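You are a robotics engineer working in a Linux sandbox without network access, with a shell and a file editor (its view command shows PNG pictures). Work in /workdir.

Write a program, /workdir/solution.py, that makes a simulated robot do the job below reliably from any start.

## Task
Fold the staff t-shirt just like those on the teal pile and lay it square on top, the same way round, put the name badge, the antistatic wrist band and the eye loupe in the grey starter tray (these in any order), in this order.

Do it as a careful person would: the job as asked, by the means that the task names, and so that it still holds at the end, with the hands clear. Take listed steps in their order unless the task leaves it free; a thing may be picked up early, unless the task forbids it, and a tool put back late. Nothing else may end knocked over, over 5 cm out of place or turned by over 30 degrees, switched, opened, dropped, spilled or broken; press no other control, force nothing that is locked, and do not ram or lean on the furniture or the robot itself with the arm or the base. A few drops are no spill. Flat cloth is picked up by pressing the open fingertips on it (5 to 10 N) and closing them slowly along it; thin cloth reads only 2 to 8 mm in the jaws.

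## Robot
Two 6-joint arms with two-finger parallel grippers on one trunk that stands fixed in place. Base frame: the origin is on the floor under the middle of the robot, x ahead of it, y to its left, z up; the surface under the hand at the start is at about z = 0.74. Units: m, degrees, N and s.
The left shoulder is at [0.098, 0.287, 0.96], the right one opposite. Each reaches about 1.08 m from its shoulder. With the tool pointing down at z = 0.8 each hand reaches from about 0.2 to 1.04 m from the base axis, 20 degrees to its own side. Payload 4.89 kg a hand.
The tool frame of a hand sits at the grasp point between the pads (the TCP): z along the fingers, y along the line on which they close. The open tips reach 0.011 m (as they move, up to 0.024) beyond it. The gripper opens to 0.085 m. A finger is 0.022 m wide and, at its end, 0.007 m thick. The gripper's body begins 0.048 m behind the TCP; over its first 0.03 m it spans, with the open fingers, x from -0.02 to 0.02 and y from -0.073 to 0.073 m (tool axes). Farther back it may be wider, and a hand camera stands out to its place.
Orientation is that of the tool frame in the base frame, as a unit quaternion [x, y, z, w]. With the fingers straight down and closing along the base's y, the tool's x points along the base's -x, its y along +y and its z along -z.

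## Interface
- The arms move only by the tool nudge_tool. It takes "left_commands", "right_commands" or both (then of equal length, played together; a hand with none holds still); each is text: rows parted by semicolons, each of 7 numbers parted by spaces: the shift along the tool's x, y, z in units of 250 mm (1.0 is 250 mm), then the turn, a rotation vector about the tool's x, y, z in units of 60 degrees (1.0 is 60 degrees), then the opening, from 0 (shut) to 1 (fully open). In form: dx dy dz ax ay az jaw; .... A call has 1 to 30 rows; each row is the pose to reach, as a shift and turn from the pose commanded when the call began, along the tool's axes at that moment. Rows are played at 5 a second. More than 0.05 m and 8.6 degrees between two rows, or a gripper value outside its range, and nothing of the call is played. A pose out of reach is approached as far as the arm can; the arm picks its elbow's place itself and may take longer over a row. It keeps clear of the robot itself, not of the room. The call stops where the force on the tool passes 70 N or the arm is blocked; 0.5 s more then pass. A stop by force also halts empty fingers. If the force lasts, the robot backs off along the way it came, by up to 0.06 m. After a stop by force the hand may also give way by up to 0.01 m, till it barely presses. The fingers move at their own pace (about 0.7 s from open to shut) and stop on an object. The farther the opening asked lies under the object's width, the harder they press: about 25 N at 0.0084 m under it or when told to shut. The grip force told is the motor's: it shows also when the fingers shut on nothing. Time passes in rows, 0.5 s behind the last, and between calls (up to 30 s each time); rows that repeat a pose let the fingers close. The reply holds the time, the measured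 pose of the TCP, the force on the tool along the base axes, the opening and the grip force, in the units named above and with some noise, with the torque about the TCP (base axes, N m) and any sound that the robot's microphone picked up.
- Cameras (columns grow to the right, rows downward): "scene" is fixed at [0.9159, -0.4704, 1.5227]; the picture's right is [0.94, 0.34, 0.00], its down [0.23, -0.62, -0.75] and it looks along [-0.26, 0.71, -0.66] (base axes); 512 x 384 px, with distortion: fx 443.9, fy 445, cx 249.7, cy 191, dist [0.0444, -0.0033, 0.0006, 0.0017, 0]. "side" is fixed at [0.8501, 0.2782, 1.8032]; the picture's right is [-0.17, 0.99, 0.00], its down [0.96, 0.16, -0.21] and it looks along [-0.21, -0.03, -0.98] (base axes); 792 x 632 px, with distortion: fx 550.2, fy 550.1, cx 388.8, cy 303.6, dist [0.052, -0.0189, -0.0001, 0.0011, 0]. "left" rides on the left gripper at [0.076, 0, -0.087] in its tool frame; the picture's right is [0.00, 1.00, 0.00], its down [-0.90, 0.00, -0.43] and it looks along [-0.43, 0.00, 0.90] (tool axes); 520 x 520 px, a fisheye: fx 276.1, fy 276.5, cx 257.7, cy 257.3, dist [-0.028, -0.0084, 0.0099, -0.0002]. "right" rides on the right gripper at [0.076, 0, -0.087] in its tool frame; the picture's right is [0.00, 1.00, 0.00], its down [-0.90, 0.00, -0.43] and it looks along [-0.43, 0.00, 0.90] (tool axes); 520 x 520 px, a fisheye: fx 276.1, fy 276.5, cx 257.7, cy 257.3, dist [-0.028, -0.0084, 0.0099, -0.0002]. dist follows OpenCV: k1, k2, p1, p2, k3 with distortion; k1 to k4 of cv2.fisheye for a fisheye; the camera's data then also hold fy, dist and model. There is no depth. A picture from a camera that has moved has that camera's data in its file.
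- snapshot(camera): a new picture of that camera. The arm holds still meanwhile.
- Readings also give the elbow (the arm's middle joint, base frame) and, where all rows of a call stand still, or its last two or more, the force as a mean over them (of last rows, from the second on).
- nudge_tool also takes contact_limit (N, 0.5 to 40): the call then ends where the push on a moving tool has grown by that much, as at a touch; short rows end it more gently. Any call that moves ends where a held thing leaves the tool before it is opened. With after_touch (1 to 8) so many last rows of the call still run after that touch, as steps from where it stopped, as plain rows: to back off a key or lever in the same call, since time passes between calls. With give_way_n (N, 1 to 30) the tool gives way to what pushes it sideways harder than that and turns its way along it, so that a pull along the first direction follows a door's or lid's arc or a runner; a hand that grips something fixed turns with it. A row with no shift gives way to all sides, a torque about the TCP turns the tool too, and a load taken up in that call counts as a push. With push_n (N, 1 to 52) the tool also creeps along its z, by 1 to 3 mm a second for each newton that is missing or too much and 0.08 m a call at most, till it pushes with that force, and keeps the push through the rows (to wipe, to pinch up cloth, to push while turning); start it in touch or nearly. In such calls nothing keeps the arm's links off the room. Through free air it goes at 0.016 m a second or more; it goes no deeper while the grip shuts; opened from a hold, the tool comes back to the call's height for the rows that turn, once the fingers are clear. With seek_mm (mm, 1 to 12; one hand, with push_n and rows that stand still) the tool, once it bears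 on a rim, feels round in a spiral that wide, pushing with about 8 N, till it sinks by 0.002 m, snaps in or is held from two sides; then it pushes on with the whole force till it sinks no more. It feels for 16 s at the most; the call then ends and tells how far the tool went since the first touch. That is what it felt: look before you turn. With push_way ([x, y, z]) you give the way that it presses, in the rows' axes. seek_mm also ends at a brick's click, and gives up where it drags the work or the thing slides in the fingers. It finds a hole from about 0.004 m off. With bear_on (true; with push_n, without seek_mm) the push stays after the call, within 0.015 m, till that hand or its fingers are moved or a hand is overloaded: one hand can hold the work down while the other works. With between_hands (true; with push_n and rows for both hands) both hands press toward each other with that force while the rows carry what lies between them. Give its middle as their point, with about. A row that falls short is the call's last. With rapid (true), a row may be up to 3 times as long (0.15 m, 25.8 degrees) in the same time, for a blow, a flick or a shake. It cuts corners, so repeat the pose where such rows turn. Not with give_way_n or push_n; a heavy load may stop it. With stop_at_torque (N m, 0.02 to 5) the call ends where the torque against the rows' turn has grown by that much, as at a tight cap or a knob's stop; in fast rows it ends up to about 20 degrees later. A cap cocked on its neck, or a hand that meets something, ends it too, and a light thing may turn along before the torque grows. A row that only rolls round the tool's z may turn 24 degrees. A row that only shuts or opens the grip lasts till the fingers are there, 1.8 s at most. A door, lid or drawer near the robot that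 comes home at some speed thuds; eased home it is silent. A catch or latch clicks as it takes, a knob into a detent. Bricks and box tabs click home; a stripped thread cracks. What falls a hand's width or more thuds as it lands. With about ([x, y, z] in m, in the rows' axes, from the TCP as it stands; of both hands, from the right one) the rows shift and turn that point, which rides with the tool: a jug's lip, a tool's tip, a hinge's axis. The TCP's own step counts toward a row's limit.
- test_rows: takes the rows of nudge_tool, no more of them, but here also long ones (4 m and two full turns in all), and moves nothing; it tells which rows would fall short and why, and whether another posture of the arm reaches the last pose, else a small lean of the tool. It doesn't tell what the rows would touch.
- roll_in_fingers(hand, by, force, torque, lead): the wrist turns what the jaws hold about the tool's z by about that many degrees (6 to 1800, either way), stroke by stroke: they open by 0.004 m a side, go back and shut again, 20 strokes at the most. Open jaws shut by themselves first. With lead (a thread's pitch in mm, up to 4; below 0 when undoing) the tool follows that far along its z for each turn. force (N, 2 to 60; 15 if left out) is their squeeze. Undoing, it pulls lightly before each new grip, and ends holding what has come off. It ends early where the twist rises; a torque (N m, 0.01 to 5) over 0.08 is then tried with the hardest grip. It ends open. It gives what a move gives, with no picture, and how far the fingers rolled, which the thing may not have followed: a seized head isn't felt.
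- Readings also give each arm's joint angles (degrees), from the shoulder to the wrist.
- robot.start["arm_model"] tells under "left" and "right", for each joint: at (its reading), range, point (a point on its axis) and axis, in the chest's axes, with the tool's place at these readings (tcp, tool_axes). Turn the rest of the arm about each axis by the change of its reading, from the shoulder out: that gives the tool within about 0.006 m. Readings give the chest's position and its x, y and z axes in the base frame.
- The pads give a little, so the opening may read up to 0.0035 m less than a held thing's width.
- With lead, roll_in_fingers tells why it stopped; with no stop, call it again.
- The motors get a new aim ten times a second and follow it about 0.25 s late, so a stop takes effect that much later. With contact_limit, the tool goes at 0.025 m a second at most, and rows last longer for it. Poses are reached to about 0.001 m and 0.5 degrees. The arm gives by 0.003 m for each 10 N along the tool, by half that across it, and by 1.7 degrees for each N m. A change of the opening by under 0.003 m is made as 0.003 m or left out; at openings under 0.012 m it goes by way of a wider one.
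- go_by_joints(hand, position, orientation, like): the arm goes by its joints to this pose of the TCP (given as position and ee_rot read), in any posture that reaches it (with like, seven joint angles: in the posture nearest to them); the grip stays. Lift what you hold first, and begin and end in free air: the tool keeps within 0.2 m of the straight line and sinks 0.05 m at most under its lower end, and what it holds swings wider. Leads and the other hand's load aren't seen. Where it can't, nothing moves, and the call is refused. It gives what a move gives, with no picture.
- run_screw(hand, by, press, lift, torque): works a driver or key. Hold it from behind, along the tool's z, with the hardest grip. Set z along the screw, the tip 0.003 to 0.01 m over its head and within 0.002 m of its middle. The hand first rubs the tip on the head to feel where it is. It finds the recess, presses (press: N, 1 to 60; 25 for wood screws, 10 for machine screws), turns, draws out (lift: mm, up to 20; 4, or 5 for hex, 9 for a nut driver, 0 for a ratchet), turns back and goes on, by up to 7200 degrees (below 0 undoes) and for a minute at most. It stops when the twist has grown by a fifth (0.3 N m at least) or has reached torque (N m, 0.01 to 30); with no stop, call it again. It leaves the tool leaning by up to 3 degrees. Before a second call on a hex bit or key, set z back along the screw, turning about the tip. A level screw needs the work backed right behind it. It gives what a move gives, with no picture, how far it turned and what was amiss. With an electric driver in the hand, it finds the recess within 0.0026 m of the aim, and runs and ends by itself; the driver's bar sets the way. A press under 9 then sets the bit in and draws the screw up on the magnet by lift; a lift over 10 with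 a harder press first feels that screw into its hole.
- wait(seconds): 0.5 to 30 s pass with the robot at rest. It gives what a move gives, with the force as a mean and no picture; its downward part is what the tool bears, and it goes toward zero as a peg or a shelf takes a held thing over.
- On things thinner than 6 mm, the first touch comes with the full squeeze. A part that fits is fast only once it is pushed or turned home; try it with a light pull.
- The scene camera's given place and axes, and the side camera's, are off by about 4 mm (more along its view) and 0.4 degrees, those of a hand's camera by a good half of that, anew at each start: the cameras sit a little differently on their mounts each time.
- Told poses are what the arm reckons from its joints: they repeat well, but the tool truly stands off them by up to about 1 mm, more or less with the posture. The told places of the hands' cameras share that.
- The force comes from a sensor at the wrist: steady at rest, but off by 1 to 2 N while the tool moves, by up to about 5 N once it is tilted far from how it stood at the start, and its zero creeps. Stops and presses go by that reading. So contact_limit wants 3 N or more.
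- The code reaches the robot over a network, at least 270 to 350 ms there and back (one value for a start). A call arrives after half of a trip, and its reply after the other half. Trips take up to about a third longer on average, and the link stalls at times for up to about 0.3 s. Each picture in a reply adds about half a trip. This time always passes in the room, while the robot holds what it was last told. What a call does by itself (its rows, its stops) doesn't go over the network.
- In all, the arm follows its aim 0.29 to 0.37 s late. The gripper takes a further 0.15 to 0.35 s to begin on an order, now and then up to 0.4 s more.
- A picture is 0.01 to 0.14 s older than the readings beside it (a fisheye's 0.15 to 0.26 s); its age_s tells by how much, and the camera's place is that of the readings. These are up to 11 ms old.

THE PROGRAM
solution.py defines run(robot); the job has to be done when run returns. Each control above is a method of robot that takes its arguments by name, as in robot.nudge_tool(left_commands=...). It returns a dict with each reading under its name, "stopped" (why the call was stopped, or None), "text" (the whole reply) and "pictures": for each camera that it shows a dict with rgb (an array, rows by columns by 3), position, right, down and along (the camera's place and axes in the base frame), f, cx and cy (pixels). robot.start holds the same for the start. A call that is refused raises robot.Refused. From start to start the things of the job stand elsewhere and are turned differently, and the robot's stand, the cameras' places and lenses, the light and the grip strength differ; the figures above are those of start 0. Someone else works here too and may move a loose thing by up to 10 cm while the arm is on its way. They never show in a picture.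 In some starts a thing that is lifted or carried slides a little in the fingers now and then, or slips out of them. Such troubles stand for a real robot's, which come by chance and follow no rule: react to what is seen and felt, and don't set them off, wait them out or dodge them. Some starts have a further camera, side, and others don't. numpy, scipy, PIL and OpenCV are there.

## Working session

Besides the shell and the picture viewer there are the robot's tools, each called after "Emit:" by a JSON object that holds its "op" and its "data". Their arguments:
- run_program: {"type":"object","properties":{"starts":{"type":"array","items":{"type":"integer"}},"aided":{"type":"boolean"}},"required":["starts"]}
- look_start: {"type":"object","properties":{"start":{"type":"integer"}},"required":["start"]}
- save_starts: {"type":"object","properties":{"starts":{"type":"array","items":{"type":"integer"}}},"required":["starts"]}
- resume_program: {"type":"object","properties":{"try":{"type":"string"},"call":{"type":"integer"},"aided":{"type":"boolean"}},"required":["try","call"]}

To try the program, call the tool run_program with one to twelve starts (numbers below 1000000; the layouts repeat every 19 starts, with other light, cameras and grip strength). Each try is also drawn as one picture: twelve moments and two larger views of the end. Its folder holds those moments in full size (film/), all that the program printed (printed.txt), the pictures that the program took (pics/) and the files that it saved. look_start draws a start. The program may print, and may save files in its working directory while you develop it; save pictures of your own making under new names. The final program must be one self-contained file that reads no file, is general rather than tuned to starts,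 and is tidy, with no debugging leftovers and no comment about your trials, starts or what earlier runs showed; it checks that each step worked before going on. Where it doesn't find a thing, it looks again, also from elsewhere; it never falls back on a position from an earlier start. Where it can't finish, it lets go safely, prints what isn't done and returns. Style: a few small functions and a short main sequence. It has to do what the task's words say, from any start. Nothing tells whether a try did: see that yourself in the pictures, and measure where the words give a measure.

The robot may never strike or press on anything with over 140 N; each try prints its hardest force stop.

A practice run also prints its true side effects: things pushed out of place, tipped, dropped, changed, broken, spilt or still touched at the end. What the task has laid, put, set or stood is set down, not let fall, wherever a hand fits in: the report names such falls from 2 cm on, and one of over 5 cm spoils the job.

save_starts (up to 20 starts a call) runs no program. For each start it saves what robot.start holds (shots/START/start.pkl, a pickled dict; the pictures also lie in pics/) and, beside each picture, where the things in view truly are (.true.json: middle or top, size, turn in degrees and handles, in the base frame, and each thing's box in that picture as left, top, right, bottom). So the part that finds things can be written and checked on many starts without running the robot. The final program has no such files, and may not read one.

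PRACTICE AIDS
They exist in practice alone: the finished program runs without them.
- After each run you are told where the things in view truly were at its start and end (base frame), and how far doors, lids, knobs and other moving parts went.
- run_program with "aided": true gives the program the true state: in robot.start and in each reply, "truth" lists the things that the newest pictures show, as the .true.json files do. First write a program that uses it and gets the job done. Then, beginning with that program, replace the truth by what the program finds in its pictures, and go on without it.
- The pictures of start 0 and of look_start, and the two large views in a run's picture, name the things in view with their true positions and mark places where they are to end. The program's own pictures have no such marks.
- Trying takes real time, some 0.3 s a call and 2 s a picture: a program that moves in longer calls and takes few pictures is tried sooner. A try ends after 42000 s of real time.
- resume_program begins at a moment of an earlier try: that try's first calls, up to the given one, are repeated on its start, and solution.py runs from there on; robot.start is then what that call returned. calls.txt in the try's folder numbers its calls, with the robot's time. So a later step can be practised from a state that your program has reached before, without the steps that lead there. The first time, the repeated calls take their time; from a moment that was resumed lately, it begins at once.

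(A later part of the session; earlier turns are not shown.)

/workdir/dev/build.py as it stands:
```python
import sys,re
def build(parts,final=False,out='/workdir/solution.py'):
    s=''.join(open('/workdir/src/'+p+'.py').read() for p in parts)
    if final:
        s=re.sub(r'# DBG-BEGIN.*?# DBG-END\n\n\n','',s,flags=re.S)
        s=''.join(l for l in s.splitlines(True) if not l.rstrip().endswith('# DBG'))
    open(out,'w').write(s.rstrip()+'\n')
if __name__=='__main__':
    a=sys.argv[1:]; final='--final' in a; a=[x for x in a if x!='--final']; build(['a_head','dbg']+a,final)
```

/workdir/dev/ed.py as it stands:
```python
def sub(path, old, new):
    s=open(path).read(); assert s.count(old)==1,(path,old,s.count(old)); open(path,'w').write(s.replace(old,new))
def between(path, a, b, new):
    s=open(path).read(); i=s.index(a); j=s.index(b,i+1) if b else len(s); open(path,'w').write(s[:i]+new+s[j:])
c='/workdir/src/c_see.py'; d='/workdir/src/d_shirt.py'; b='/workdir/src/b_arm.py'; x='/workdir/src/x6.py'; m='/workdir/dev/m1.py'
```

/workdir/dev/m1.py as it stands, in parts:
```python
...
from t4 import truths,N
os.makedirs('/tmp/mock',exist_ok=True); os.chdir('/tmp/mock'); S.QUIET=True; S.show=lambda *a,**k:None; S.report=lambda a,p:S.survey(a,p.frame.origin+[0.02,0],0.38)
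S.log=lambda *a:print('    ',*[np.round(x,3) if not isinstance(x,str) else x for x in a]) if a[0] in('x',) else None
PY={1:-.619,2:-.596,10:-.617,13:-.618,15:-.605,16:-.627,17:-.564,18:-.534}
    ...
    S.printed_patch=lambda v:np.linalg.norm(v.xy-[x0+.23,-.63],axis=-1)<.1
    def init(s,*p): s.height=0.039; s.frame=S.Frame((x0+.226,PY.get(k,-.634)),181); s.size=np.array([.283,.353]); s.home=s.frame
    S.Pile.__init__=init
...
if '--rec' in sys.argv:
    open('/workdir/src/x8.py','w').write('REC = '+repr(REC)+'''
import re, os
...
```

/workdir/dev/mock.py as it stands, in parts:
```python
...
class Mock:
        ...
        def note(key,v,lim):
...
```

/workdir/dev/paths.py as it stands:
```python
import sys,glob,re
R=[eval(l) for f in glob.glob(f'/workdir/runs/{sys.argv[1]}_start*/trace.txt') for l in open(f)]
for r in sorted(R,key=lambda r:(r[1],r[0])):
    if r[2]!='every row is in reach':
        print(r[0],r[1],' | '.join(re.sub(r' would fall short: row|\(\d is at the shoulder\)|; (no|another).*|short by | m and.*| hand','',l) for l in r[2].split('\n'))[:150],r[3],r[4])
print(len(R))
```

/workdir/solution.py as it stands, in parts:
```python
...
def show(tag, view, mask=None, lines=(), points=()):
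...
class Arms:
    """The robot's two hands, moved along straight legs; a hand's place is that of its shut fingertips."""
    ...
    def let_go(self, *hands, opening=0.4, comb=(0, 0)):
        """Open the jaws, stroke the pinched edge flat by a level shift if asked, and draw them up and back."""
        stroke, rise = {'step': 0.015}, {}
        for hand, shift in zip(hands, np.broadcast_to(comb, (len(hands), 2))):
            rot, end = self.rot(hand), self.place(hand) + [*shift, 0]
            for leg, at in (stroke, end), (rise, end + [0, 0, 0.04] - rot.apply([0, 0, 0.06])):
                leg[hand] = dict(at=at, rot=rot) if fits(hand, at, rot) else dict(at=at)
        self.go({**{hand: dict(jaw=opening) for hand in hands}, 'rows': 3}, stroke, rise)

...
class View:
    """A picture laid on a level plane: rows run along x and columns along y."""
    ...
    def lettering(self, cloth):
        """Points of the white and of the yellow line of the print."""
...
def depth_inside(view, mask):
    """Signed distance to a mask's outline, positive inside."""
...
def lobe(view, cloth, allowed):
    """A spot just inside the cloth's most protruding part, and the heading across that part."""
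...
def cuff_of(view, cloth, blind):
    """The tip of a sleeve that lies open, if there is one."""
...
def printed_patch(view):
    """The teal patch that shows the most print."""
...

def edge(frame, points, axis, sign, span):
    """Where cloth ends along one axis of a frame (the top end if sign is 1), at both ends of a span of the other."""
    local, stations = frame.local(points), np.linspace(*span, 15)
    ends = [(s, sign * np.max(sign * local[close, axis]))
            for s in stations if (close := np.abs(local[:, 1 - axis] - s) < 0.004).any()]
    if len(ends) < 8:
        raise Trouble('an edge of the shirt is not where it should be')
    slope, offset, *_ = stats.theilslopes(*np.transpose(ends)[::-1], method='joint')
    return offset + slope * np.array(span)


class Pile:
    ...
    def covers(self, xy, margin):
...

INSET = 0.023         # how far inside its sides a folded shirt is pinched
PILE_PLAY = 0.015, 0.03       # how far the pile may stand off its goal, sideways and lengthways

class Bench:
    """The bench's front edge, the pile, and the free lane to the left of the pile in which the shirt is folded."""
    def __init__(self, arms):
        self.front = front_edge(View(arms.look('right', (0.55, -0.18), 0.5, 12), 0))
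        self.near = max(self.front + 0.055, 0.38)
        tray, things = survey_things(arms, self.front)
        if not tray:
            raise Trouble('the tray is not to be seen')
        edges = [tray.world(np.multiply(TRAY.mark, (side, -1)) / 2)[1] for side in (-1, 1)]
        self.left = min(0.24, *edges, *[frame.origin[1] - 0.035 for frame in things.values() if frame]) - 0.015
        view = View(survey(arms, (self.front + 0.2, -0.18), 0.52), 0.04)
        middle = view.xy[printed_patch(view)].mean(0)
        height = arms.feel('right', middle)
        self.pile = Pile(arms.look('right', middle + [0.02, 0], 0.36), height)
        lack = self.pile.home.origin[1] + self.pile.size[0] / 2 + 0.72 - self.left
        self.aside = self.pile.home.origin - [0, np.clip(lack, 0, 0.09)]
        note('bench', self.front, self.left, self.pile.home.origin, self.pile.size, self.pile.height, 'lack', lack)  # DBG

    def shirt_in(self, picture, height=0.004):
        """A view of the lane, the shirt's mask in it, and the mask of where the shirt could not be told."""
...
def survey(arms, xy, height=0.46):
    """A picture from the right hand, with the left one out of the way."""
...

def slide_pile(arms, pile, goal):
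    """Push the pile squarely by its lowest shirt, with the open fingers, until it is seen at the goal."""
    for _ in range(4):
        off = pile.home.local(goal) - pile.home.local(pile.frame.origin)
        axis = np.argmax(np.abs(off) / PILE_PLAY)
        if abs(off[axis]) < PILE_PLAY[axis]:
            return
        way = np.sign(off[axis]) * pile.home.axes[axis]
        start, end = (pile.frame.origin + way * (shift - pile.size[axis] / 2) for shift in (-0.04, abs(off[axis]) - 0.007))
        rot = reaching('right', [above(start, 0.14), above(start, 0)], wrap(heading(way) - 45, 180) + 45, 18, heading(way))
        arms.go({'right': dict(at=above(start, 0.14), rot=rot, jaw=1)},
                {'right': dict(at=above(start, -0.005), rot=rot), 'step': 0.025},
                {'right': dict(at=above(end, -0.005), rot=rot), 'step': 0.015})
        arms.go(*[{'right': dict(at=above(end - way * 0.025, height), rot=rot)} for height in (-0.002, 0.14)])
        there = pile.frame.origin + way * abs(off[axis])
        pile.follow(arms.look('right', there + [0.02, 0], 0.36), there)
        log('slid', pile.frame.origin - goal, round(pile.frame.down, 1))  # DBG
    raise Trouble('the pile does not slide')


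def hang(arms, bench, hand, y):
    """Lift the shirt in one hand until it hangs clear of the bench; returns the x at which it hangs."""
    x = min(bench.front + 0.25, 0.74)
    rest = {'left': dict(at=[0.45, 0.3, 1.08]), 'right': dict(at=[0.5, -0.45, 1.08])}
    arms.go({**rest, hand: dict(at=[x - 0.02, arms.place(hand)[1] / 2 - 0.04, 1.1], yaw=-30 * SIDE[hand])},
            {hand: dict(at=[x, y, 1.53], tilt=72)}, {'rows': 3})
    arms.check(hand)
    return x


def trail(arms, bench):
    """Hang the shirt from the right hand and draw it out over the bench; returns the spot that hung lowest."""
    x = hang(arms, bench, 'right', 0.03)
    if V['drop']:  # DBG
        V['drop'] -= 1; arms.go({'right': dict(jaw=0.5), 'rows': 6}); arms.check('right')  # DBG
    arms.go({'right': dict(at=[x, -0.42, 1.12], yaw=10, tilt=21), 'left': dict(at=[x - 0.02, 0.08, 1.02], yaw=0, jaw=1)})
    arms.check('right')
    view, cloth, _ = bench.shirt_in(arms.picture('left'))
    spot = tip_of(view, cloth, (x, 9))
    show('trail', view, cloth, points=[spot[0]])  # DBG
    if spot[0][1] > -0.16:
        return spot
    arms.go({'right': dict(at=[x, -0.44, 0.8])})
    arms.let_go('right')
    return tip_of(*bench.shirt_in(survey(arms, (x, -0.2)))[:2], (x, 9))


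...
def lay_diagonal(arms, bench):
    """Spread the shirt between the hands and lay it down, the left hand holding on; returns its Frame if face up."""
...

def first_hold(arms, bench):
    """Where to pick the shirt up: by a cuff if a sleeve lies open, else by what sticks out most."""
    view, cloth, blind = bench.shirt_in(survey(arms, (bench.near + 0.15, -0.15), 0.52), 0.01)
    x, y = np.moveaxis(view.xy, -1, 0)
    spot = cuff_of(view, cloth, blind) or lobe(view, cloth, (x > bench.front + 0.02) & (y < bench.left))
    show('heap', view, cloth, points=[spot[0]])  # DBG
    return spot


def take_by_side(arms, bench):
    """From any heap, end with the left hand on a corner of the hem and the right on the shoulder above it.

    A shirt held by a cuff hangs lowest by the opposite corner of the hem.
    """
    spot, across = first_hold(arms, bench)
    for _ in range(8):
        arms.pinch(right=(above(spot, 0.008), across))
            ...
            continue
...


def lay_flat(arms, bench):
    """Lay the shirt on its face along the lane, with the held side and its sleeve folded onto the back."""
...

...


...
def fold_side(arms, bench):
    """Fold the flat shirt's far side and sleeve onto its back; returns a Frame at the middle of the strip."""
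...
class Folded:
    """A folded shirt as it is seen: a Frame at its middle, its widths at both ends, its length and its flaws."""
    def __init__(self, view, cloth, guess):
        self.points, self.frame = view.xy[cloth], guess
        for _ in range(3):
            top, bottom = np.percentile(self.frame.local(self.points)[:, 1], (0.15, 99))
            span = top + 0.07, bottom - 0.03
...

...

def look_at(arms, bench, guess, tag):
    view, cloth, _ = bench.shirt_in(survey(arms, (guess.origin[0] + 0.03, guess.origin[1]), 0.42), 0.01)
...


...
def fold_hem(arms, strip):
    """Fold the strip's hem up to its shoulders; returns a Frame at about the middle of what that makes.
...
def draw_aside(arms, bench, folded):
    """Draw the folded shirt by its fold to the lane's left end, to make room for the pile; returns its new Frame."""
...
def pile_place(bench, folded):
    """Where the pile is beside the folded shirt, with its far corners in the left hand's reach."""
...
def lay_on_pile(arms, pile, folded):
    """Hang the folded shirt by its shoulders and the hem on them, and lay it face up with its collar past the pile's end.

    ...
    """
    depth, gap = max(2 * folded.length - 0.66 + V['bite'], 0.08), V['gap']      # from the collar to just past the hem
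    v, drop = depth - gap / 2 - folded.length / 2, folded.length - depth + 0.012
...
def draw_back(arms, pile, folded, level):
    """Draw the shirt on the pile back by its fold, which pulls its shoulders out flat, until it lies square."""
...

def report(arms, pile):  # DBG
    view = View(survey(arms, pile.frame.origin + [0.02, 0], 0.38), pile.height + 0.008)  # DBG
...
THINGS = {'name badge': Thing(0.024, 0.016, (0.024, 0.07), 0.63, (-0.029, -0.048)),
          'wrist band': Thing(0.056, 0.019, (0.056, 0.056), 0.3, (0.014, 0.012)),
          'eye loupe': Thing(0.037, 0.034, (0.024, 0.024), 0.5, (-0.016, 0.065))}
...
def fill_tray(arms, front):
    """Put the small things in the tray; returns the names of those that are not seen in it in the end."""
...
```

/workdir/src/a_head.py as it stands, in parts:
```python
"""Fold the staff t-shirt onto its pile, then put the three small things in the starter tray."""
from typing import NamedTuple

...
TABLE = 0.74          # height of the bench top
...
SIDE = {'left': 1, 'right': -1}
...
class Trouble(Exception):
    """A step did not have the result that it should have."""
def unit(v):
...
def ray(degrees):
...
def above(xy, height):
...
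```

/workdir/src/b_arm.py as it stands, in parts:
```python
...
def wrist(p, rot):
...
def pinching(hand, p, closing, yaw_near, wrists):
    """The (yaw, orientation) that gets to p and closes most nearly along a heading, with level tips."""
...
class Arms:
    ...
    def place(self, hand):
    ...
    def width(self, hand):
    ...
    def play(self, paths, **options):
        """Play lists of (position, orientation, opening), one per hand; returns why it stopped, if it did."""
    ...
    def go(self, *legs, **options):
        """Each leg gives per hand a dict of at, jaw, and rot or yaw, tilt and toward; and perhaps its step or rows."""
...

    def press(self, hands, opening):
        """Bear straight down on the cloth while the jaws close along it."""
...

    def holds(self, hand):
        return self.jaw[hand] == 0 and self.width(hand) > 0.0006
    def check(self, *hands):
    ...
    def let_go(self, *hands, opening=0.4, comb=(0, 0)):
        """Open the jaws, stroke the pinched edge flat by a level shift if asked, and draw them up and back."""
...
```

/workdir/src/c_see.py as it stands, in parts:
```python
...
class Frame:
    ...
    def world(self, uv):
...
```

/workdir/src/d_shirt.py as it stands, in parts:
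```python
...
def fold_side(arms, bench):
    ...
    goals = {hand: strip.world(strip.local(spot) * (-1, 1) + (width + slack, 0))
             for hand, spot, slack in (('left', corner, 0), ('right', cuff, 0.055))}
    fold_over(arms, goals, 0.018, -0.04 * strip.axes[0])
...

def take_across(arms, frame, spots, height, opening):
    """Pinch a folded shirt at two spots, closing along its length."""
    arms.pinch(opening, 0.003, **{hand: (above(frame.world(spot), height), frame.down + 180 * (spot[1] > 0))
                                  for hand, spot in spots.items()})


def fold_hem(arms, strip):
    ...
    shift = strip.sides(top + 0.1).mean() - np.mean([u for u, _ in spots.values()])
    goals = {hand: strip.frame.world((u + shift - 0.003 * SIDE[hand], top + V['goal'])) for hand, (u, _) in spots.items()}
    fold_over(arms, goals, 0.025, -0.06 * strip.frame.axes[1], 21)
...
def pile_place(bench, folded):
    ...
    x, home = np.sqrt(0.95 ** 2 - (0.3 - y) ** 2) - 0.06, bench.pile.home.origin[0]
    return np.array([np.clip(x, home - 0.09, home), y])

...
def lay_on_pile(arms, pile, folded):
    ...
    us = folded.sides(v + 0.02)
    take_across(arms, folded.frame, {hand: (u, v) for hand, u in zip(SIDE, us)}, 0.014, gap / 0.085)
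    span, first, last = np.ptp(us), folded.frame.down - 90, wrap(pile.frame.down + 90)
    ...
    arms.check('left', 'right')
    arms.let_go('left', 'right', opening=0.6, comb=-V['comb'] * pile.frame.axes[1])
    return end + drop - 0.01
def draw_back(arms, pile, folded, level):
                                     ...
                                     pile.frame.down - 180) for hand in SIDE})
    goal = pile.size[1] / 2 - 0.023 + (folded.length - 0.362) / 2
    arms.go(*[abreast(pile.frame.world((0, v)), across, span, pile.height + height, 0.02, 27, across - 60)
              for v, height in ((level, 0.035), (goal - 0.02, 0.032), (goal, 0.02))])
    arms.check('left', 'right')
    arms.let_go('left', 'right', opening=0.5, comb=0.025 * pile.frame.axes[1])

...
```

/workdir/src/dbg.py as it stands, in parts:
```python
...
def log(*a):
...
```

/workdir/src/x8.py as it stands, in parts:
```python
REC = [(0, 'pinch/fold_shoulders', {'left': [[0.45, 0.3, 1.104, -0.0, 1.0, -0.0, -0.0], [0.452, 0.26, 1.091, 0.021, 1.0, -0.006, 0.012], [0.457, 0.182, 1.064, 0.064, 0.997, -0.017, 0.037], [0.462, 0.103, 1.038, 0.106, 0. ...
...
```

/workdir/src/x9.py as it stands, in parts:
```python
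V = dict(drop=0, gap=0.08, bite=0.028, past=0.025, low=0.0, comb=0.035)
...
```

View /tmp/m.jpg

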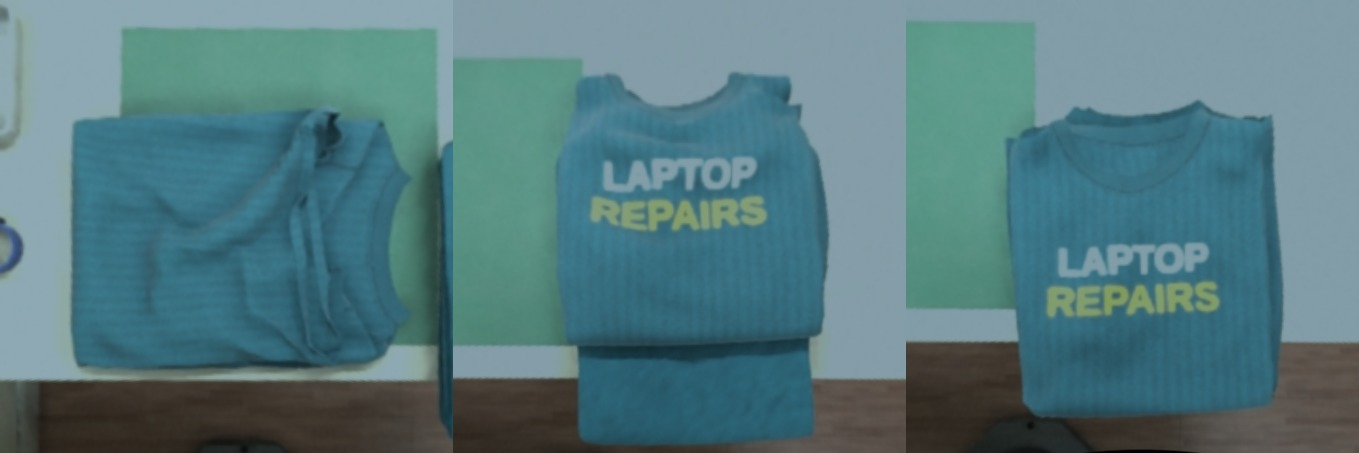

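```bash
cd /workdir; for d in runs/024*; do echo "$d $(grep -E '^(strip|double|aside|TROUBLE|FAILED|flat)' $d/printed.txt | tr '\n' '|' | cut -c1-330)"; done; diff <(sed -n '/^def fold_hem/,/^def draw_aside/p' dev/d_shirt_024.py) <(sed -n '/^def fold_hem/,/^def draw_aside/p' src/d_shirt.py); python3 dev/sheet.py 024 aside 4 1 0.35 -0.3
```

```text
runs/024_start456 flat 0.004 89 crease [-0.136, -0.126]|strip 86 w [0.253, 0.255] l 0.657 skew 0.004 out 0.013|double 86 w [0.266, 0.28] l 0.363 skew 0.014 out 0.013|aside 91 w [0.279, 0.271] l 0.373 skew 0.004 out 0.01|
runs/024_start458 flat 0.004 91 crease [-0.135, -0.11]|strip 85 w [0.267, 0.262] l 0.648 skew 0.024 out 0.012|double 94 w [0.27, 0.293] l 0.371 skew -0.01 out 0.009|aside 90 w [0.277, 0.295] l 0.378 skew -0.013 out 0.008|TROUBLE an arm cannot follow its path|
runs/024_start460 flat 0.005 90 crease [-0.128, -0.117]|strip 86 w [0.274, 0.269] l 0.666 skew 0.005 out 0.008|double 90 w [0.277, 0.295] l 0.348 skew -0.005 out 0.008|aside 89 w [0.282, 0.296] l 0.352 skew -0.008 out 0.008|TROUBLE the pile does not slide|
runs/024_start461 flat 0.005 94 crease [-0.142, -0.11]|strip 90 w [0.264, 0.273] l 0.665 skew 0.01 out 0.008|double 86 w [0.26, 0.294] l 0.345 skew -0.005 out 0.011|aside 90 w [0.284, 0.284] l 0.352 skew 0.0 out 0.008|TROUBLE the pile does not slide|
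runs/024_start462 flat 0.004 89 crease [-0.153, -0.134]|strip 86 w [0.271, 0.268] l 0.665 skew 0.014 out 0.01|double 90 w [0.258, 0.301] l 0.352 skew 0.001 out 0.011|aside 90 w [0.276, 0.291] l 0.359 skew -0.002 out 0.01|
runs/024_start465 flat 0.005 89 crease [-0.138, -0.137]|strip 87 w [0.268, 0.274] l 0.671 skew 0.002 out 0.009|double 89 w [0.278, 0.296] l 0.355 skew 0.004 out 0.007|aside 92 w [0.29, 0.288] l 0.36 skew 0.001 out 0.008|
runs/024_start467 TROUBLE stopped in row 22 (right hand): the held thing left the tool; the commanded pose is now the measured one|flat 0.005 89 crease [-0.13, -0.13]|strip 88 w [0.269, 0.272] l 0.672 skew 0.001 out 0.008|double 87 w [0.276, 0.286] l 0.354 skew 0.011 out 0.007|aside 91 w [0.283, 0.28] l 0.356 skew 0.006 out 0.007|
runs/024_start476 flat 0.004 90 crease [-0.147, -0.119]|strip 86 w [0.267, 0.277] l 0.661 skew 0.012 out 0.01|double 92 w [0.264, 0.306] l 0.353 skew 0.008 out 0.013|aside 91 w [0.268, 0.304] l 0.362 skew 0.002 out 0.011|
runs/024_start483 flat 0.005 92 crease [-0.138, -0.115]|strip 89 w [0.267, 0.281] l 0.665 skew 0.009 out 0.025|double 94 w [0.298, 0.297] l 0.366 skew 0.012 out 0.009|aside 90 w [0.306, 0.293] l 0.373 skew 0.012 out 0.011|TROUBLE the pile does not slide|
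runs/024_start487 flat 0.005 89 crease [-0.127, -0.129]|strip 88 w [0.265, 0.269] l 0.673 skew -0.0 out 0.01|double 81 w [0.272, 0.289] l 0.359 skew -0.004 out 0.008|aside 91 w [0.286, 0.28] l 0.368 skew -0.005 out 0.008|
runs/024_start490 flat 0.004 90 crease [-0.149, -0.131]|strip 87 w [0.271, 0.263] l 0.65 skew 0.009 out 0.007|double 89 w [0.264, 0.302] l 0.367 skew -0.01 out 0.013|aside 91 w [0.27, 0.298] l 0.373 skew -0.009 out 0.01|TROUBLE an arm cannot follow its path|
runs/024_start493 flat 0.004 92 crease [-0.119, -0.111]|strip 89 w [0.251, 0.27] l 0.653 skew -0.006 out 0.025|double 89 w [0.302, 0.272] l 0.362 skew 0.017 out 0.01|aside 91 w [0.308, 0.275] l 0.37 skew 0.007 out 0.011|
1c1
< def fold_hem(arms, bench, strip):
---
> def fold_hem(arms, strip):
7c7
<     take_by_corners(arms, strip, spots, 0.007, 0.5, (180, 180))
---
>     take_across(arms, strip.frame, spots, 0.007, 0.5)
11c11
<     fold_over(arms, goals, 0.025, -V['hem_comb'] * strip.frame.axes[1], 21)
---
>     fold_over(arms, goals, 0.025, -0.06 * strip.frame.axes[1], 21)
```

View /tmp/m.jpg

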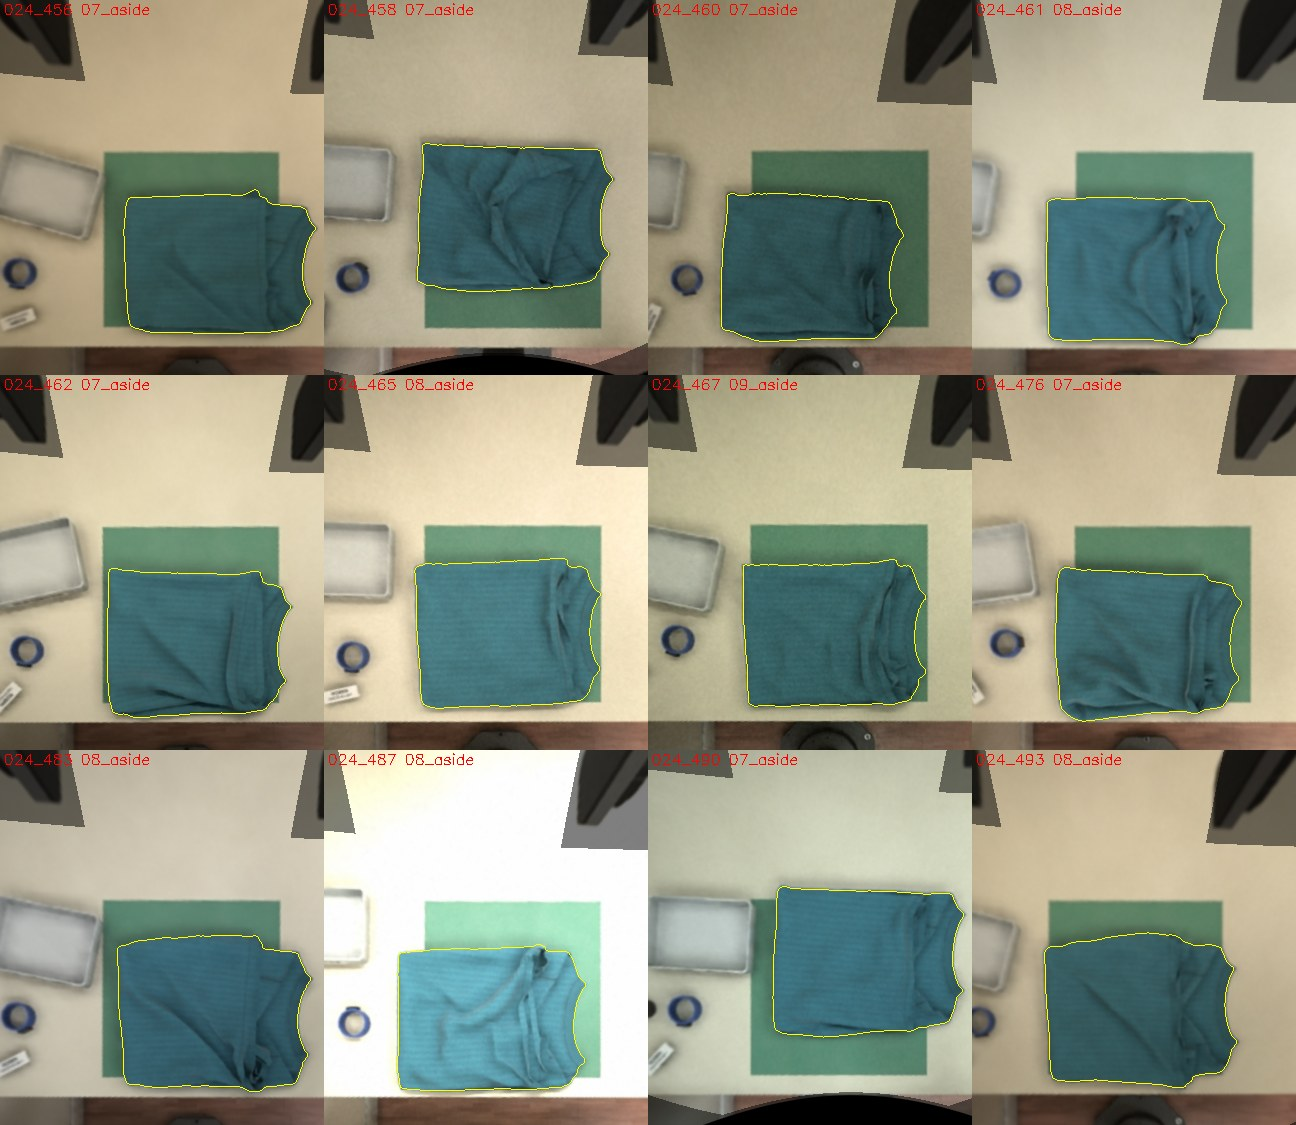

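```bash
cd /workdir; cp src/d_shirt.py dev/d_shirt_039.py; cp src/b_arm.py dev/b_arm_039.py
cat > /tmp/e1.py <<'EOF'
from ed import *
between(b,'    def press(self, hands, opening):','    def holds(self, hand):','''    def press(self, shifts, opening):
        """Bear straight down on the cloth while the jaws close along it and each hand makes its level shift."""
        ways = [self.rot(hand).inv().apply([0, 0, -1]) for hand in shifts]
        if ways[0] @ ways[-1] < 0.97:
            for hand, shift in shifts.items():
                self.press({hand: shift}, opening)
            return
        shares = [0, *np.linspace(0, 1, 8 if np.any(list(shifts.values())) else 4), 1]
        self.play({hand: [(self.place(hand) + [*shift * share, 0], self.rot(hand), opening * (1 - share)) for share in shares]
                   for hand, shift in shifts.items()}, push_n=7, push_way=unit(sum(ways)).round(4).tolist())

    def pinch(self, opening=0.5, least=0.0015, follow=0.0, **spots):
        """Pinch up cloth; a spot is a place on its surface and a heading, into the cloth, along which to close.

        The hands follow that heading by a given way meanwhile, so that their inner fingers drag less.
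        """
        over, near, wrists = {}, {}, []
        for hand, (p, closing) in spots.items():
            yaw, rot = pinching(hand, p, closing, self.yaw[hand], wrists)
            wrists.append(wrist(p, rot))
            over[hand] = dict(at=p + [0, 0, 0.07], yaw=yaw, rot=rot, jaw=opening)
            near[hand] = dict(at=p + [0, 0, 0.002], rot=rot)
        self.go(over, {**near, 'step': 0.02})
        self.press({hand: follow * ray(closing) for hand, (_, closing) in spots.items()}, opening)
        log('pinch', *[round(self.width(hand) * 1000, 1) for hand in spots])  # DBG
        for hand, (p, closing) in spots.items():
            if self.width(hand) < least:
                deeper, wider = p + [*0.008 * ray(closing), 0.002], min(1, opening + 0.15)
                self.go({hand: dict(at=p + [0, 0, 0.01], rot=self.rot(hand), jaw=wider), 'rows': 3},
                        {hand: dict(at=deeper, rot=self.rot(hand)), 'rows': 2})
                self.press({hand: follow * ray(closing)}, wider)
                log('again', round(self.width(hand) * 1000, 1))  # DBG
        self.check(*spots)

''')
sub(d,'''def take_across(arms, frame, spots, height, opening):
    """Pinch a folded shirt at two spots, closing along its length."""
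    arms.pinch(opening, 0.003, **{hand: (above(frame.world(spot), height), frame.down + 180 * (spot[1] > 0))
                                  for hand, spot in spots.items()})
''','''def take_across(arms, frame, spots, height, opening, follow=0.0):
    """Pinch a folded shirt at two spots, closing along its length."""
    arms.pinch(opening, 0.003, follow, **{hand: (above(frame.world(spot), height), frame.down + 180 * (spot[1] > 0))
                                          for hand, spot in spots.items()})
''')
sub(d,"0.014, gap / 0.085)","0.014, gap / 0.085, V['follow'])")
sub(d,"(('left', corner, 0), ('right', cuff, 0.055))","(('left', corner, -0.025), ('right', cuff, 0.055))")
sub(d,"(u + shift - 0.003 * SIDE[hand], top + V['goal'])","(u + shift + 0.004 * SIDE[hand], top + V['goal'])")
sub(d,"np.clip(x, home - 0.09, home)","np.clip(x, home - 0.11, home)")
sub(d,"arms.let_go('left', 'right', opening=0.6, comb=-V['comb'] * pile.frame.axes[1])","arms.let_go('left', 'right', opening=V['opening'], comb=-V['comb'] * pile.frame.axes[1])")
sub(d,"    goal = pile.size[1] / 2 - 0.023 + (folded.length - 0.362) / 2\n","    goal = pile.size[1] / 2 - 0.024\n")
EOF
PYTHONPATH=dev python3 /tmp/e1.py; grep -n "SIDE\[hand\], top" src/d_shirt.py; sed -n '/^class Frame/,/^def mirrored/p' src/c_see.py | head -20; cat runs/037*/trace.txt | grep -v "every row" | cut -c1-300 | head
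```

```text
260:    goals = {hand: strip.frame.world((u + shift + 0.004 * SIDE[hand], top + V['goal'])) for hand, (u, _) in spots.items()}
class Frame:
    """Where a shirt lies: the point between its collar's tips, and the heading from there to its hem."""

    def __init__(self, origin, down):
        self.origin, self.down = np.array(origin, float), down
        self.axes = np.array([ray(down - 90), ray(down)])

    def world(self, uv):
        return self.origin + np.asarray(uv) @ self.axes

    def local(self, xy):
        return (np.asarray(xy) - self.origin) @ self.axes.T


def mirrored(corners):
(15, 'let_go/draw_back', 'left hand would fall short: row 7, 8, 9 (row 7: the arm would meet the other arm; short by 0.031 m and 0.0 degrees; another posture of the arm reaches the last pose)', [0.303, -0.315, 0.914], [0.282, -0.563, 0.922])
```

```bash
cd /workdir; cat > /tmp/e2.py <<'EOF'
from ed import *
sub(b,"end + [0, 0, 0.04] - rot.apply([0, 0, 0.06])","end + [0, 0, 0.02] - rot.apply([0, 0, 0.07])")
sub(d,"PILE_PLAY = 0.015, 0.03 ","PILE_PLAY = 0.018, 0.03 ")
sub(d,'''        view = View(survey(arms, (self.front + 0.2, -0.18), 0.52), 0.04)
        middle = view.xy[printed_patch(view)].mean(0)
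''','''        middle = search(arms, (self.front + 0.2, -0.18), middle_of_pile)
''')
sub(d,'''def slide_pile(arms, pile, goal):''','''def search(arms, xy, finder):
    """What a finder makes of a picture from high over a place or, failing that, from beside it."""
    for shift in (0, 0), (0.03, -0.25), (-0.06, 0.15):
        try:
            return finder(survey(arms, np.add(xy, shift), 0.52))
        except Trouble as trouble:
            missed = trouble
    raise missed


def slide_pile(arms, pile, goal):''')
sub(d,"    for _ in range(4):\n        off = pile.home","    for _ in range(3):\n        off = pile.home")
sub(d,"    raise Trouble('the pile does not slide')\n","    if np.linalg.norm(pile.frame.origin - goal) > 0.035:\n        raise Trouble('the pile does not slide')\n")
sub(d,'''def hang(arms, bench, hand, y):''','''def move_pile(arms, pile, goal):
    """Slide the pile to a goal, making its way along the bench in line with its own place."""
    for y in pile.frame.origin[1], goal[1]:
        slide_pile(arms, pile, np.array([pile.home.origin[0], y]))
    slide_pile(arms, pile, goal)


def hang(arms, bench, hand, y):''')
between(d,"def first_hold(arms, bench):","def take_by_side",'''def first_hold(bench, picture):
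    """Where to pick the shirt up: by a cuff if a sleeve lies open, else by what sticks out most."""
    view, cloth, blind = bench.shirt_in(picture, 0.01)
    x, y = np.moveaxis(view.xy, -1, 0)
    spot = cuff_of(view, cloth, blind) or lobe(view, cloth, (x > bench.front + 0.02) & (y < bench.left))
    show('heap', view, cloth, points=[spot[0]])  # DBG
    return spot


''')
between(d,"    spot, across = first_hold(arms, bench)\n    for _","def lay_flat",'''    spot = None
    for _ in range(8):
        place, across = spot or search(arms, (bench.near + 0.15, -0.15), partial(first_hold, bench))
        arms.pinch(right=(above(place, 0.008), across))
        place, across = spot = trail(arms, bench)
        if not arms.holds('right'):
            continue
        arms.yaw['left'] = -60
        arms.pinch(left=(above(place, 0.004), across))
        shirt = lay_diagonal(arms, bench)
        if shirt:
            arms.yaw['right'] = 90
            arms.pinch(right=(above(shirt.world((0.14, 0.058)), 0.004), shirt.down + 90))
            return
        arms.go({'left': dict(at=above(arms.place('left'), 0.015))})
        arms.let_go('left')
        spot = None
    raise Trouble('the shirt does not open out')


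''')
sub('/workdir/src/a_head.py',"from typing import NamedTuple","from functools import partial\nfrom typing import NamedTuple")
sub(c,'''def edge(frame, points''','''def middle_of_pile(picture):
    view = View(picture, 0.04)
    return view.xy[printed_patch(view)].mean(0)


def edge(frame, points''')
between(d,"def look_at(arms, bench, guess, tag):","def take_across",'''def measure(arms, bench, guess, length):
    """Look at the folded shirt, and make sure that it is square, about as wide as the pile and about this long."""
    view, cloth, _ = bench.shirt_in(survey(arms, guess.origin + [0.03, 0], 0.42), 0.01)
    tag = 'strip' if length > 0.5 else 'aside' if guess.down == 90 else 'double'; show(tag, view, cloth)  # DBG
    if cloth.sum() * view.cell ** 2 < 0.06:
        raise Trouble('the folded shirt is not to be seen')
    folded = Folded(view, cloth, guess)
    log(tag, round(folded.frame.down), 'w', folded.widths, 'l', folded.length, 'skew', folded.skew, 'out', folded.sticking)  # DBG
    flaws = [*(folded.widths + 0.008 - bench.pile.size[0]), folded.length - length, folded.skew, folded.sticking]
    if np.abs(flaws).max() > 0.04:
        raise Trouble('the shirt is not folded square')
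    return folded


''')
between(d,"def report(arms, pile):",None,'''def report(arms, pile, tag):  # DBG
    view = View(survey(arms, pile.frame.origin + [0.02, 0], 0.38), pile.height + 0.015)  # DBG
    box, cloth = np.array([[1, 1], [1, -1], [-1, -1], [-1, 1], [1, 1]]) / 2, view.cloth()  # DBG
    show(tag, view, cloth, [pile.frame.world(box * pile.size)])  # DBG
    note('PILE', tag, pile.frame.origin, pile.frame.down, pile.size, pile.height)  # DBG
    local, white = pile.frame.local(view.xy[cloth]), pile.frame.local(view.lettering(cloth)[0])  # DBG
    log(tag, 'over', -local.min(0) - pile.size / 2, local.max(0) - pile.size / 2, 'print', *([white.mean(0)] if len(white) > 50 else []))  # DBG


def put_down(arms, bench):
    """Free the hands; if one still holds the shirt, it lowers it onto the lane's left end first."""
    holder = next((hand for hand in ('right', 'left') if arms.holds(hand)), None)
    arms.let_go(*[hand for hand in SIDE if hand != holder])
    if holder:
        y = bench.left - 0.15
        x = hang(arms, bench, holder, y)
        arms.go({holder: dict(at=[x, y - 0.07, TABLE + 0.08])})
        arms.let_go(holder)


def clear_pile(arms, bench):
    """Take the shirt away from the pile if it lies on it or close by."""
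    pile = bench.pile
    view, cloth, _ = bench.shirt_in(survey(arms, pile.frame.origin + [0.02, 0.15]), 0.01)
    depth = depth_inside(view, cloth) * (view.xy[..., 0] > bench.front + 0.02)
    show('clear', view, cloth)  # DBG
    if depth.max() < 0.03:
        spot = above(pile.frame.origin, pile.height + 0.015)
    elif pile.covers(view.xy[cloth], 0.06).any():
        spot = above(view.xy.reshape(-1, 2)[depth.argmax()], 0.02)
    else:
        return
    arms.pinch(0.7, right=(spot, 90))
    put_down(arms, bench)


def fold_onto_pile(arms, bench):
    """Fold the shirt face down in the lane, slide the pile up to it, and turn it over onto the pile."""
    pile, length = bench.pile, bench.pile.size[1] + 0.012
    if pile.frame.origin[1] > pile.home.origin[1] + 0.05:
        clear_pile(arms, bench)
    move_pile(arms, pile, bench.aside)
    take_by_side(arms, bench)
    lay_flat(arms, bench)
    strip = measure(arms, bench, fold_side(arms, bench), STRIP)
    folded = measure(arms, bench, fold_hem(arms, strip), length)
    folded = measure(arms, bench, draw_aside(arms, bench, folded), length)
    move_pile(arms, pile, pile_place(bench, folded))
    level = lay_on_pile(arms, pile, folded)
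    report(arms, pile, 'past')  # DBG
    draw_back(arms, pile, folded, level)
    report(arms, pile, 'laid')  # DBG


''')
sub(d,"INSET = 0.023 ","STRIP = 0.665         # the shirt's length once its sides are folded in\nINSET = 0.023 ")
sub(d,"2 * folded.length - 0.66 + V['bite']","2 * folded.length - STRIP + V['bite']")
between(d,"    if V['drop']:  # DBG","    arms.go({'right': dict(at=[x, -0.42","")
open('/workdir/src/f_main.py','w').write('''

# ---------------------------------------------------------------- the job

import os  # DBG
START = int(os.getcwd().split('start')[-1]) if 'start' in os.getcwd() else 0  # DBG
V = dict(goal=(0.165, 0.177)[START // 19 % 2], gap=0.08, bite=0.035, follow=0.036)  # DBG
V.update((dict(past=0.025, low=0, opening=0.6, comb=0.035), dict(past=0.04, low=0, opening=0.45, comb=0.015))[START // 38 % 2])  # DBG


def tried(step, *arguments):
    """Run a step; returns whether it worked, and tells why if it did not."""
    try:
        step(*arguments)
        return True
    except Trouble as trouble:
        print(f'{step.__name__}: {trouble}')
        return False


def fold_shirt(arms, bench):
    """Fold the shirt onto the pile, starting afresh after a mishap; returns whether that worked."""
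    for _ in range(4):
        if tried(fold_onto_pile, arms, bench):
            return True
        any(tried(put_down, arms, bench) for _ in range(2))
        if arms.state['time_s'] > 130: break  # DBG
    return False


def run(robot):
    arms, undone = Arms(robot), ['t-shirt', 'pile', *THINGS]
    try:
        bench = Bench(arms)
        if fold_shirt(arms, bench):
            undone.remove('t-shirt')
        if any(tried(move_pile, arms, bench.pile, bench.pile.home.origin) for _ in range(2)):
            undone.remove('pile')
        report(arms, bench.pile, 'home')  # DBG
        outside = fill_tray(arms, bench.front)
        undone = [name for name in undone if name in outside or name not in THINGS]
    except Trouble as trouble:
        print(trouble)
        tried(arms.let_go, *SIDE)
    print(f'Not in place: {", ".join(undone)}.' if undone else 'The job is done.')
''')
EOF
PYTHONPATH=dev python3 /tmp/e2.py; python3 dev/build.py b_arm c_see d_shirt e_things f_main; python3 -m pyflakes solution.py 2>/dev/null; cat dev/mock.py
```

```text
"""Kinematic stand-in for the robot: checks reach and room clearance of a program's motions."""
import numpy as np, pickle, json, glob, sys
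from scipy.spatial.transform import Rotation as Rot
from kin import fk, ik
X0=[.425,.425,.225,.425,.325,.475,.475,.475,.475,.425,.425,.325,.525,.225,.475,.225,.425,.425,.375]
def segdist(a,b,c,d):
    t=np.linspace(0,1,8)[:,None]; return np.linalg.norm((a+(b-a)*t)[:,None]-(c+(d-c)*t)[None],axis=-1).min()
class Mock:
    class Refused(Exception): pass
    def __init__(s,k,quiet=False):
        s.start=pickle.load(open(f'/workdir/shots/{k}/start.pkl','rb')); s.x0=X0[k%19]; s.wall=0.57+(0.05 if k in(17,18) else 0)
        T={}
        for f in glob.glob(f'/workdir/shots/{k}/pics/*.true.json'):
            for t in json.load(open(f))['things']: T[t['name']]=t
        s.start['truth']=list(T.values())
        s.q={h:np.array(s.start[h+'_joint angles']) for h in('left','right')}; s.jaw={'left':1,'right':1}; s.t=0; s.n=0; s.quiet=quiet
    def reply(s):
        r=dict(s.start); r['pictures']={}; r['time_s']=s.t; r['text']=''
        for h in s.q:
            P,R,pts,_=fk(h,s.q[h]); r[h+'_position']=P.round(4).tolist(); r[h+'_ee_rot']=Rot.from_matrix(R).as_quat().tolist(); r[h+'_joint angles']=s.q[h].tolist(); r[h+'_grip_width']=max(0.004,0.085*s.jaw[h]); r[h+'_elbow']=pts[3].tolist()
        return r
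    def chain(s,h):
        P,R,pts,_=fk(h,s.q[h]); return np.array([pts[3],pts[4],pts[5],pts[6],P-R[:,2]*0.06]),P+R@[0.076,0,-0.087],P
    def nudge_tool(s,left_commands=None,right_commands=None,**kw):
        s.n+=1
        rows={h:np.array([[float(v) for v in r.split()] for r in c.split(';')]) for h,c in(('left',left_commands),('right',right_commands)) if c}
        base={h:fk(h,s.q[h])[:2] for h in rows}; n=len(next(iter(rows.values()))); assert n<=30 and all(len(v)==n for v in rows.values())
        k=3 if kw.get('rapid') else 1
        for h,v in rows.items():
            w=np.vstack([np.zeros(7),v]); assert np.linalg.norm(np.diff(w[:,:3],axis=0),axis=1).max()*0.25<=0.05*k+1e-6,'row too long'
            r=Rot.from_rotvec(w[:,3:6]*60,degrees=True); assert np.degrees((r[:-1].inv()*r[1:]).magnitude()).max()<=8.6*k,'turn too long'
        bad={}
        def note(key,v,lim):
            if v<lim: bad[key]=min(bad.get(key,9),round(float(v),3))
        for i in range(n):
            for h,v in rows.items():
                P,R=base[h]; p=P+R@(v[i,:3]*0.25); r=Rot.from_matrix(R)*Rot.from_rotvec(v[i,3:6]*60,degrees=True)
                q,e,_=ik(h,p,r,s.q[h],it=25); note(h+' jump',-np.abs(q-s.q[h]).max(),-25*k); s.q[h]=q; s.jaw[h]=v[i,6]; note(h+' reach',-e,-0.003)
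                c,cam,P=s.chain(h)
                note(h+' wall',s.wall-c[:,1].max()-0.06,0.01)
                note(h+' table',min([c[j,2]-0.74-0.05 for j in range(4) if c[j,0]>s.x0-0.05]+[cam[2]-0.76 if cam[0]>s.x0-0.02 else 1]),0.005)
                note(h+' shelf',min(np.hypot(max(s.x0+0.5-x,0),max(1.46-z,z-1.54,0))-0.06 for x,y,z in np.vstack([c,P])),0.02)
                note(h+' trunk',min(np.hypot(max(x-0.16,0),max(z-0.96,0.85-z,0))-0.05 for x,y,z in np.vstack([c[1:],P])),0.01)
                note(h+' wrist sing',abs(np.sin(np.radians(q[5]))),0.17)
            a,b=s.chain('left')[0],s.chain('right')[0]
            note('arms',min(segdist(a[u],a[u+1],b[w],b[w+1]) for u in range(4) for w in range(4))-0.12,0.02)
        s.t+=n*0.2+0.9
        if bad and not s.quiet: print('  !! call',s.n,bad,{h:fk(h,s.q[h])[0].round(2).tolist() for h in rows})
        s.bad=bad
        return s.reply()
    def wait(s,seconds): s.t+=seconds; return s.reply()
    def snapshot(s,camera): s.n+=1; s.t+=0.4; return {'pictures':{camera:s.start['pictures'].get(camera)},'stopped':None}
if __name__=='__main__':
    import os; sys.path.insert(0,'/workdir'); import solution; os.makedirs('/tmp/mock',exist_ok=True); os.chdir('/tmp/mock')
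    solution.QUIET=True
    for k in sys.argv[1:]:
        m=Mock(int(k)); print('== start',k,'x0',m.x0); solution.run(m); print('time',round(m.t),'calls',m.n)
```

```bash
cd /workdir; sed -i 's/S.report=lambda a,p:/S.fill_tray=lambda *a:[]; S.report=lambda a,p,t:/; /S.Folded.shoulder/d' dev/m1.py; cd dev; time (VAR="dict(past=0.04,opening=0.45,comb=0.015)" ONLY=lay_on_pile,draw_back python3 m1.py 0 2 6 8 12 13 15 17 18 4 --rec; python3 pair.py 5); cd ..; python3 dev/build.py x8
```

```text
== start 0 0.425
The job is done.
time 277 calls 96
== start 2 0.225
The job is done.
time 254 calls 88
== start 6 0.475
The job is done.
time 278 calls 96
== start 8 0.475
The job is done.
time 279 calls 96
== start 12 0.525
The job is done.
time 270 calls 94
== start 13 0.225
The job is done.
time 253 calls 88
== start 15 0.225
The job is done.
time 254 calls 88
== start 17 0.425
The job is done.
time 275 calls 96
== start 18 0.375
The job is done.
time 253 calls 88
== start 4 0.325
The job is done.
time 242 calls 84
80
0.048 (6, 0) 15 let_go/draw_back [0.287, -0.314, 0.848] [0.278, -0.552, 0.853]
0.048 (6, 7) 12 lay_on_pile/fold_onto_pile [0.605, 0.088, 1.134] [0.809, 0.08, 1.133]
0.048 (6, 7) 12 lay_on_pile/fold_onto_pile [0.605, 0.088, 1.134] [0.809, 0.08, 1.133]
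0.056 (6, 7) 2 pinch/take_across [0.414, -0.084, 0.869] [0.605, -0.139, 0.871]
0.058 (6, 7) 15 pinch/take_across [0.414, -0.15, 0.868] [0.606, -0.206, 0.869]
real	0m23.782s
user	0m23.258s
sys	0m1.042s
```

Emit:
{"op": "run_program", "data": {"starts": [0], "aided": true}}

```text
start 0: the program ran to its end; ended at 30 s after 80 calls; force stops 0; side effects: none; picture: runs/040_start0/film.png
truly, at the start (base frame, m): teal staff t-shirt middle [0.64, -0.113, 0.784], its own corners (two of the hem, then the upper outer ends) [[0.545, -0.114, 0.744], [0.652, -0.095, 0.742], [0.55, -0.235, 0.752], [0.575, -0.048, 0.741]], the middle of its top edge [0.748, -0.153, 0.744], 12% lying open; name badge middle [0.488, 0.315, 0.748], turned 110.0 degrees; grey starter tray inside top [0.738, 0.256, 0.744], turned -106.0 degrees; antistatic wrist band middle [0.578, 0.315, 0.749], turned -102.0 degrees; eye loupe middle [0.587, 0.391, 0.757], turned -166.0 degrees
truly, at the end (base frame, m): teal staff t-shirt middle [0.64, -0.113, 0.784], its own corners (two of the hem, then the upper outer ends) [[0.545, -0.114, 0.744], [0.652, -0.095, 0.742], [0.55, -0.235, 0.752], [0.575, -0.048, 0.741]], the middle of its top edge [0.748, -0.153, 0.744], 12% lying open; name badge middle [0.488, 0.315, 0.748], turned 110.0 degrees; grey starter tray inside top [0.738, 0.256, 0.744], turned -106.0 degrees; antistatic wrist band middle [0.578, 0.315, 0.749], turned -102.0 degrees; eye loupe middle [0.587, 0.391, 0.757], turned -166.0 degrees
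```

```bash
cd /workdir; python3 dev/paths.py 040; python3 dev/build.py b_arm c_see d_shirt e_things f_main
python3 - <<'EOF'
# choose 12 unused starts: all different layouts, 3 per variant
used=set([*range(0,6),8,11,12,15,18,21,22,24,31,47,50,56,57,62,72,*range(190,209)])
lay=[0,2,4,6,8,12,13,15,17,18,7,1]
base=[28,29,30,31]  # START//19
print([19*base[i%4]+l for i,l in enumerate(lay)],[(b%2,b//2%2) for b in base])
EOF
```

```text
15 let_go/draw_back left 7, 8, 9 (row 7: the arm would meet the other arm; 0.025 [0.305, -0.303, 0.903] [0.281, -0.554, 0.913]
80
[532, 553, 574, 595, 540, 563, 583, 604, 549, 569, 577, 590] [(0, 0), (1, 0), (0, 1), (1, 1)]
```

```bash
cd /workdir; PYTHONPATH=dev python3 - <<'EOF'
from ed import *
sub(d,"0.02, 27, across - 60)","0.02, V['lean'], across - V['way'])")
sub(d,"comb=0.025 * pile.frame.axes[1])","comb=V['out'] * pile.frame.axes[1])")
sub('/workdir/src/f_main.py',"follow=0.036)","follow=0.036, lean=27, way=60, out=0.025)")
s=open(m).read()
s=s.replace("(x0+.226,PY.get(k,-.634))","(x0+.226+float(os.environ.get('DX',0)),PY.get(k,-.634))")
open(m,'w').write(s)
EOF
python3 dev/build.py b_arm c_see d_shirt e_things f_main; cd dev; rm -f /tmp/recs.txt
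for v in 27,60,0.015 33,60,0.015 33,75,0.015 33,75,0.025 39,60,0.025 39,75,0.015 27,90,0.015 33,90,0.025 27,75,0.0 39,45,0.015; do IFS=, read a b c <<< $v; DX=-0.008 VAR="dict(lean=$a,way=$b,out=$c)" ONLY=draw_back python3 m1.py 15 13 --rec >/dev/null; python3 - "$v" <<'EOF'
import sys
exec(open('/workdir/src/x8.py').readline())
open('/tmp/recs.txt','a').write(repr([(k,sys.argv[1]+' '+w,o) for k,w,o in REC if not w.startswith('pinch')])+'\n')
EOF
done; python3 - <<'EOF'
L=open('/workdir/src/x8.py').read().split('\n'); R=sum([eval(l) for l in open('/tmp/recs.txt')],[]); L[0]='REC = '+repr(R); open('/workdir/src/x8.py','w').write('\n'.join(L)); print(len(R))
EOF
cd ..; python3 dev/build.py x8
```

```text
40
```

Emit:
{"op": "run_program", "data": {"starts": [0], "aided": true}}

```text
start 0: the program ran to its end; ended at 15 s after 40 calls; force stops 0; side effects: none; picture: runs/041_start0/film.png
truly, at the start (base frame, m): teal staff t-shirt middle [0.64, -0.113, 0.784], its own corners (two of the hem, then the upper outer ends) [[0.545, -0.114, 0.744], [0.652, -0.095, 0.742], [0.55, -0.235, 0.752], [0.575, -0.048, 0.741]], the middle of its top edge [0.748, -0.153, 0.744], 12% lying open; name badge middle [0.488, 0.315, 0.748], turned 110.0 degrees; grey starter tray inside top [0.738, 0.256, 0.744], turned -106.0 degrees; antistatic wrist band middle [0.578, 0.315, 0.749], turned -102.0 degrees; eye loupe middle [0.587, 0.391, 0.757], turned -166.0 degrees
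truly, at the end (base frame, m): teal staff t-shirt middle [0.64, -0.113, 0.784], its own corners (two of the hem, then the upper outer ends) [[0.545, -0.114, 0.744], [0.652, -0.095, 0.742], [0.55, -0.235, 0.752], [0.575, -0.048, 0.741]], the middle of its top edge [0.748, -0.153, 0.744], 12% lying open; name badge middle [0.488, 0.315, 0.748], turned 110.0 degrees; grey starter tray inside top [0.738, 0.256, 0.744], turned -106.0 degrees; antistatic wrist band middle [0.578, 0.315, 0.749], turned -102.0 degrees; eye loupe middle [0.587, 0.391, 0.757], turned -166.0 degrees
```

```bash
cd /workdir; python3 dev/paths.py 041
```

```text
15 27,60,0.015 let_go/draw_back left 6, 7, 8 (row 6: the arm would meet the other arm; 0.017 [0.307, -0.303, 0.903] [0.287, -0.556, 0.912]
15 27,90,0.015 let_go/draw_back left 6, 7, 8 (row 6: the arm would meet the other arm; 0.028 [0.313, -0.324, 0.903] [0.287, -0.556, 0.912]
15 33,75,0.025 let_go/draw_back left 7, 8, 9 (row 7: the arm would meet the other arm; 0.026 [0.31, -0.311, 0.898] [0.277, -0.556, 0.912]
15 33,90,0.025 let_go/draw_back left 7, 8, 9 (row 7: the arm would meet the other arm; 0.028 [0.312, -0.324, 0.898] [0.277, -0.556, 0.912]
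40
```

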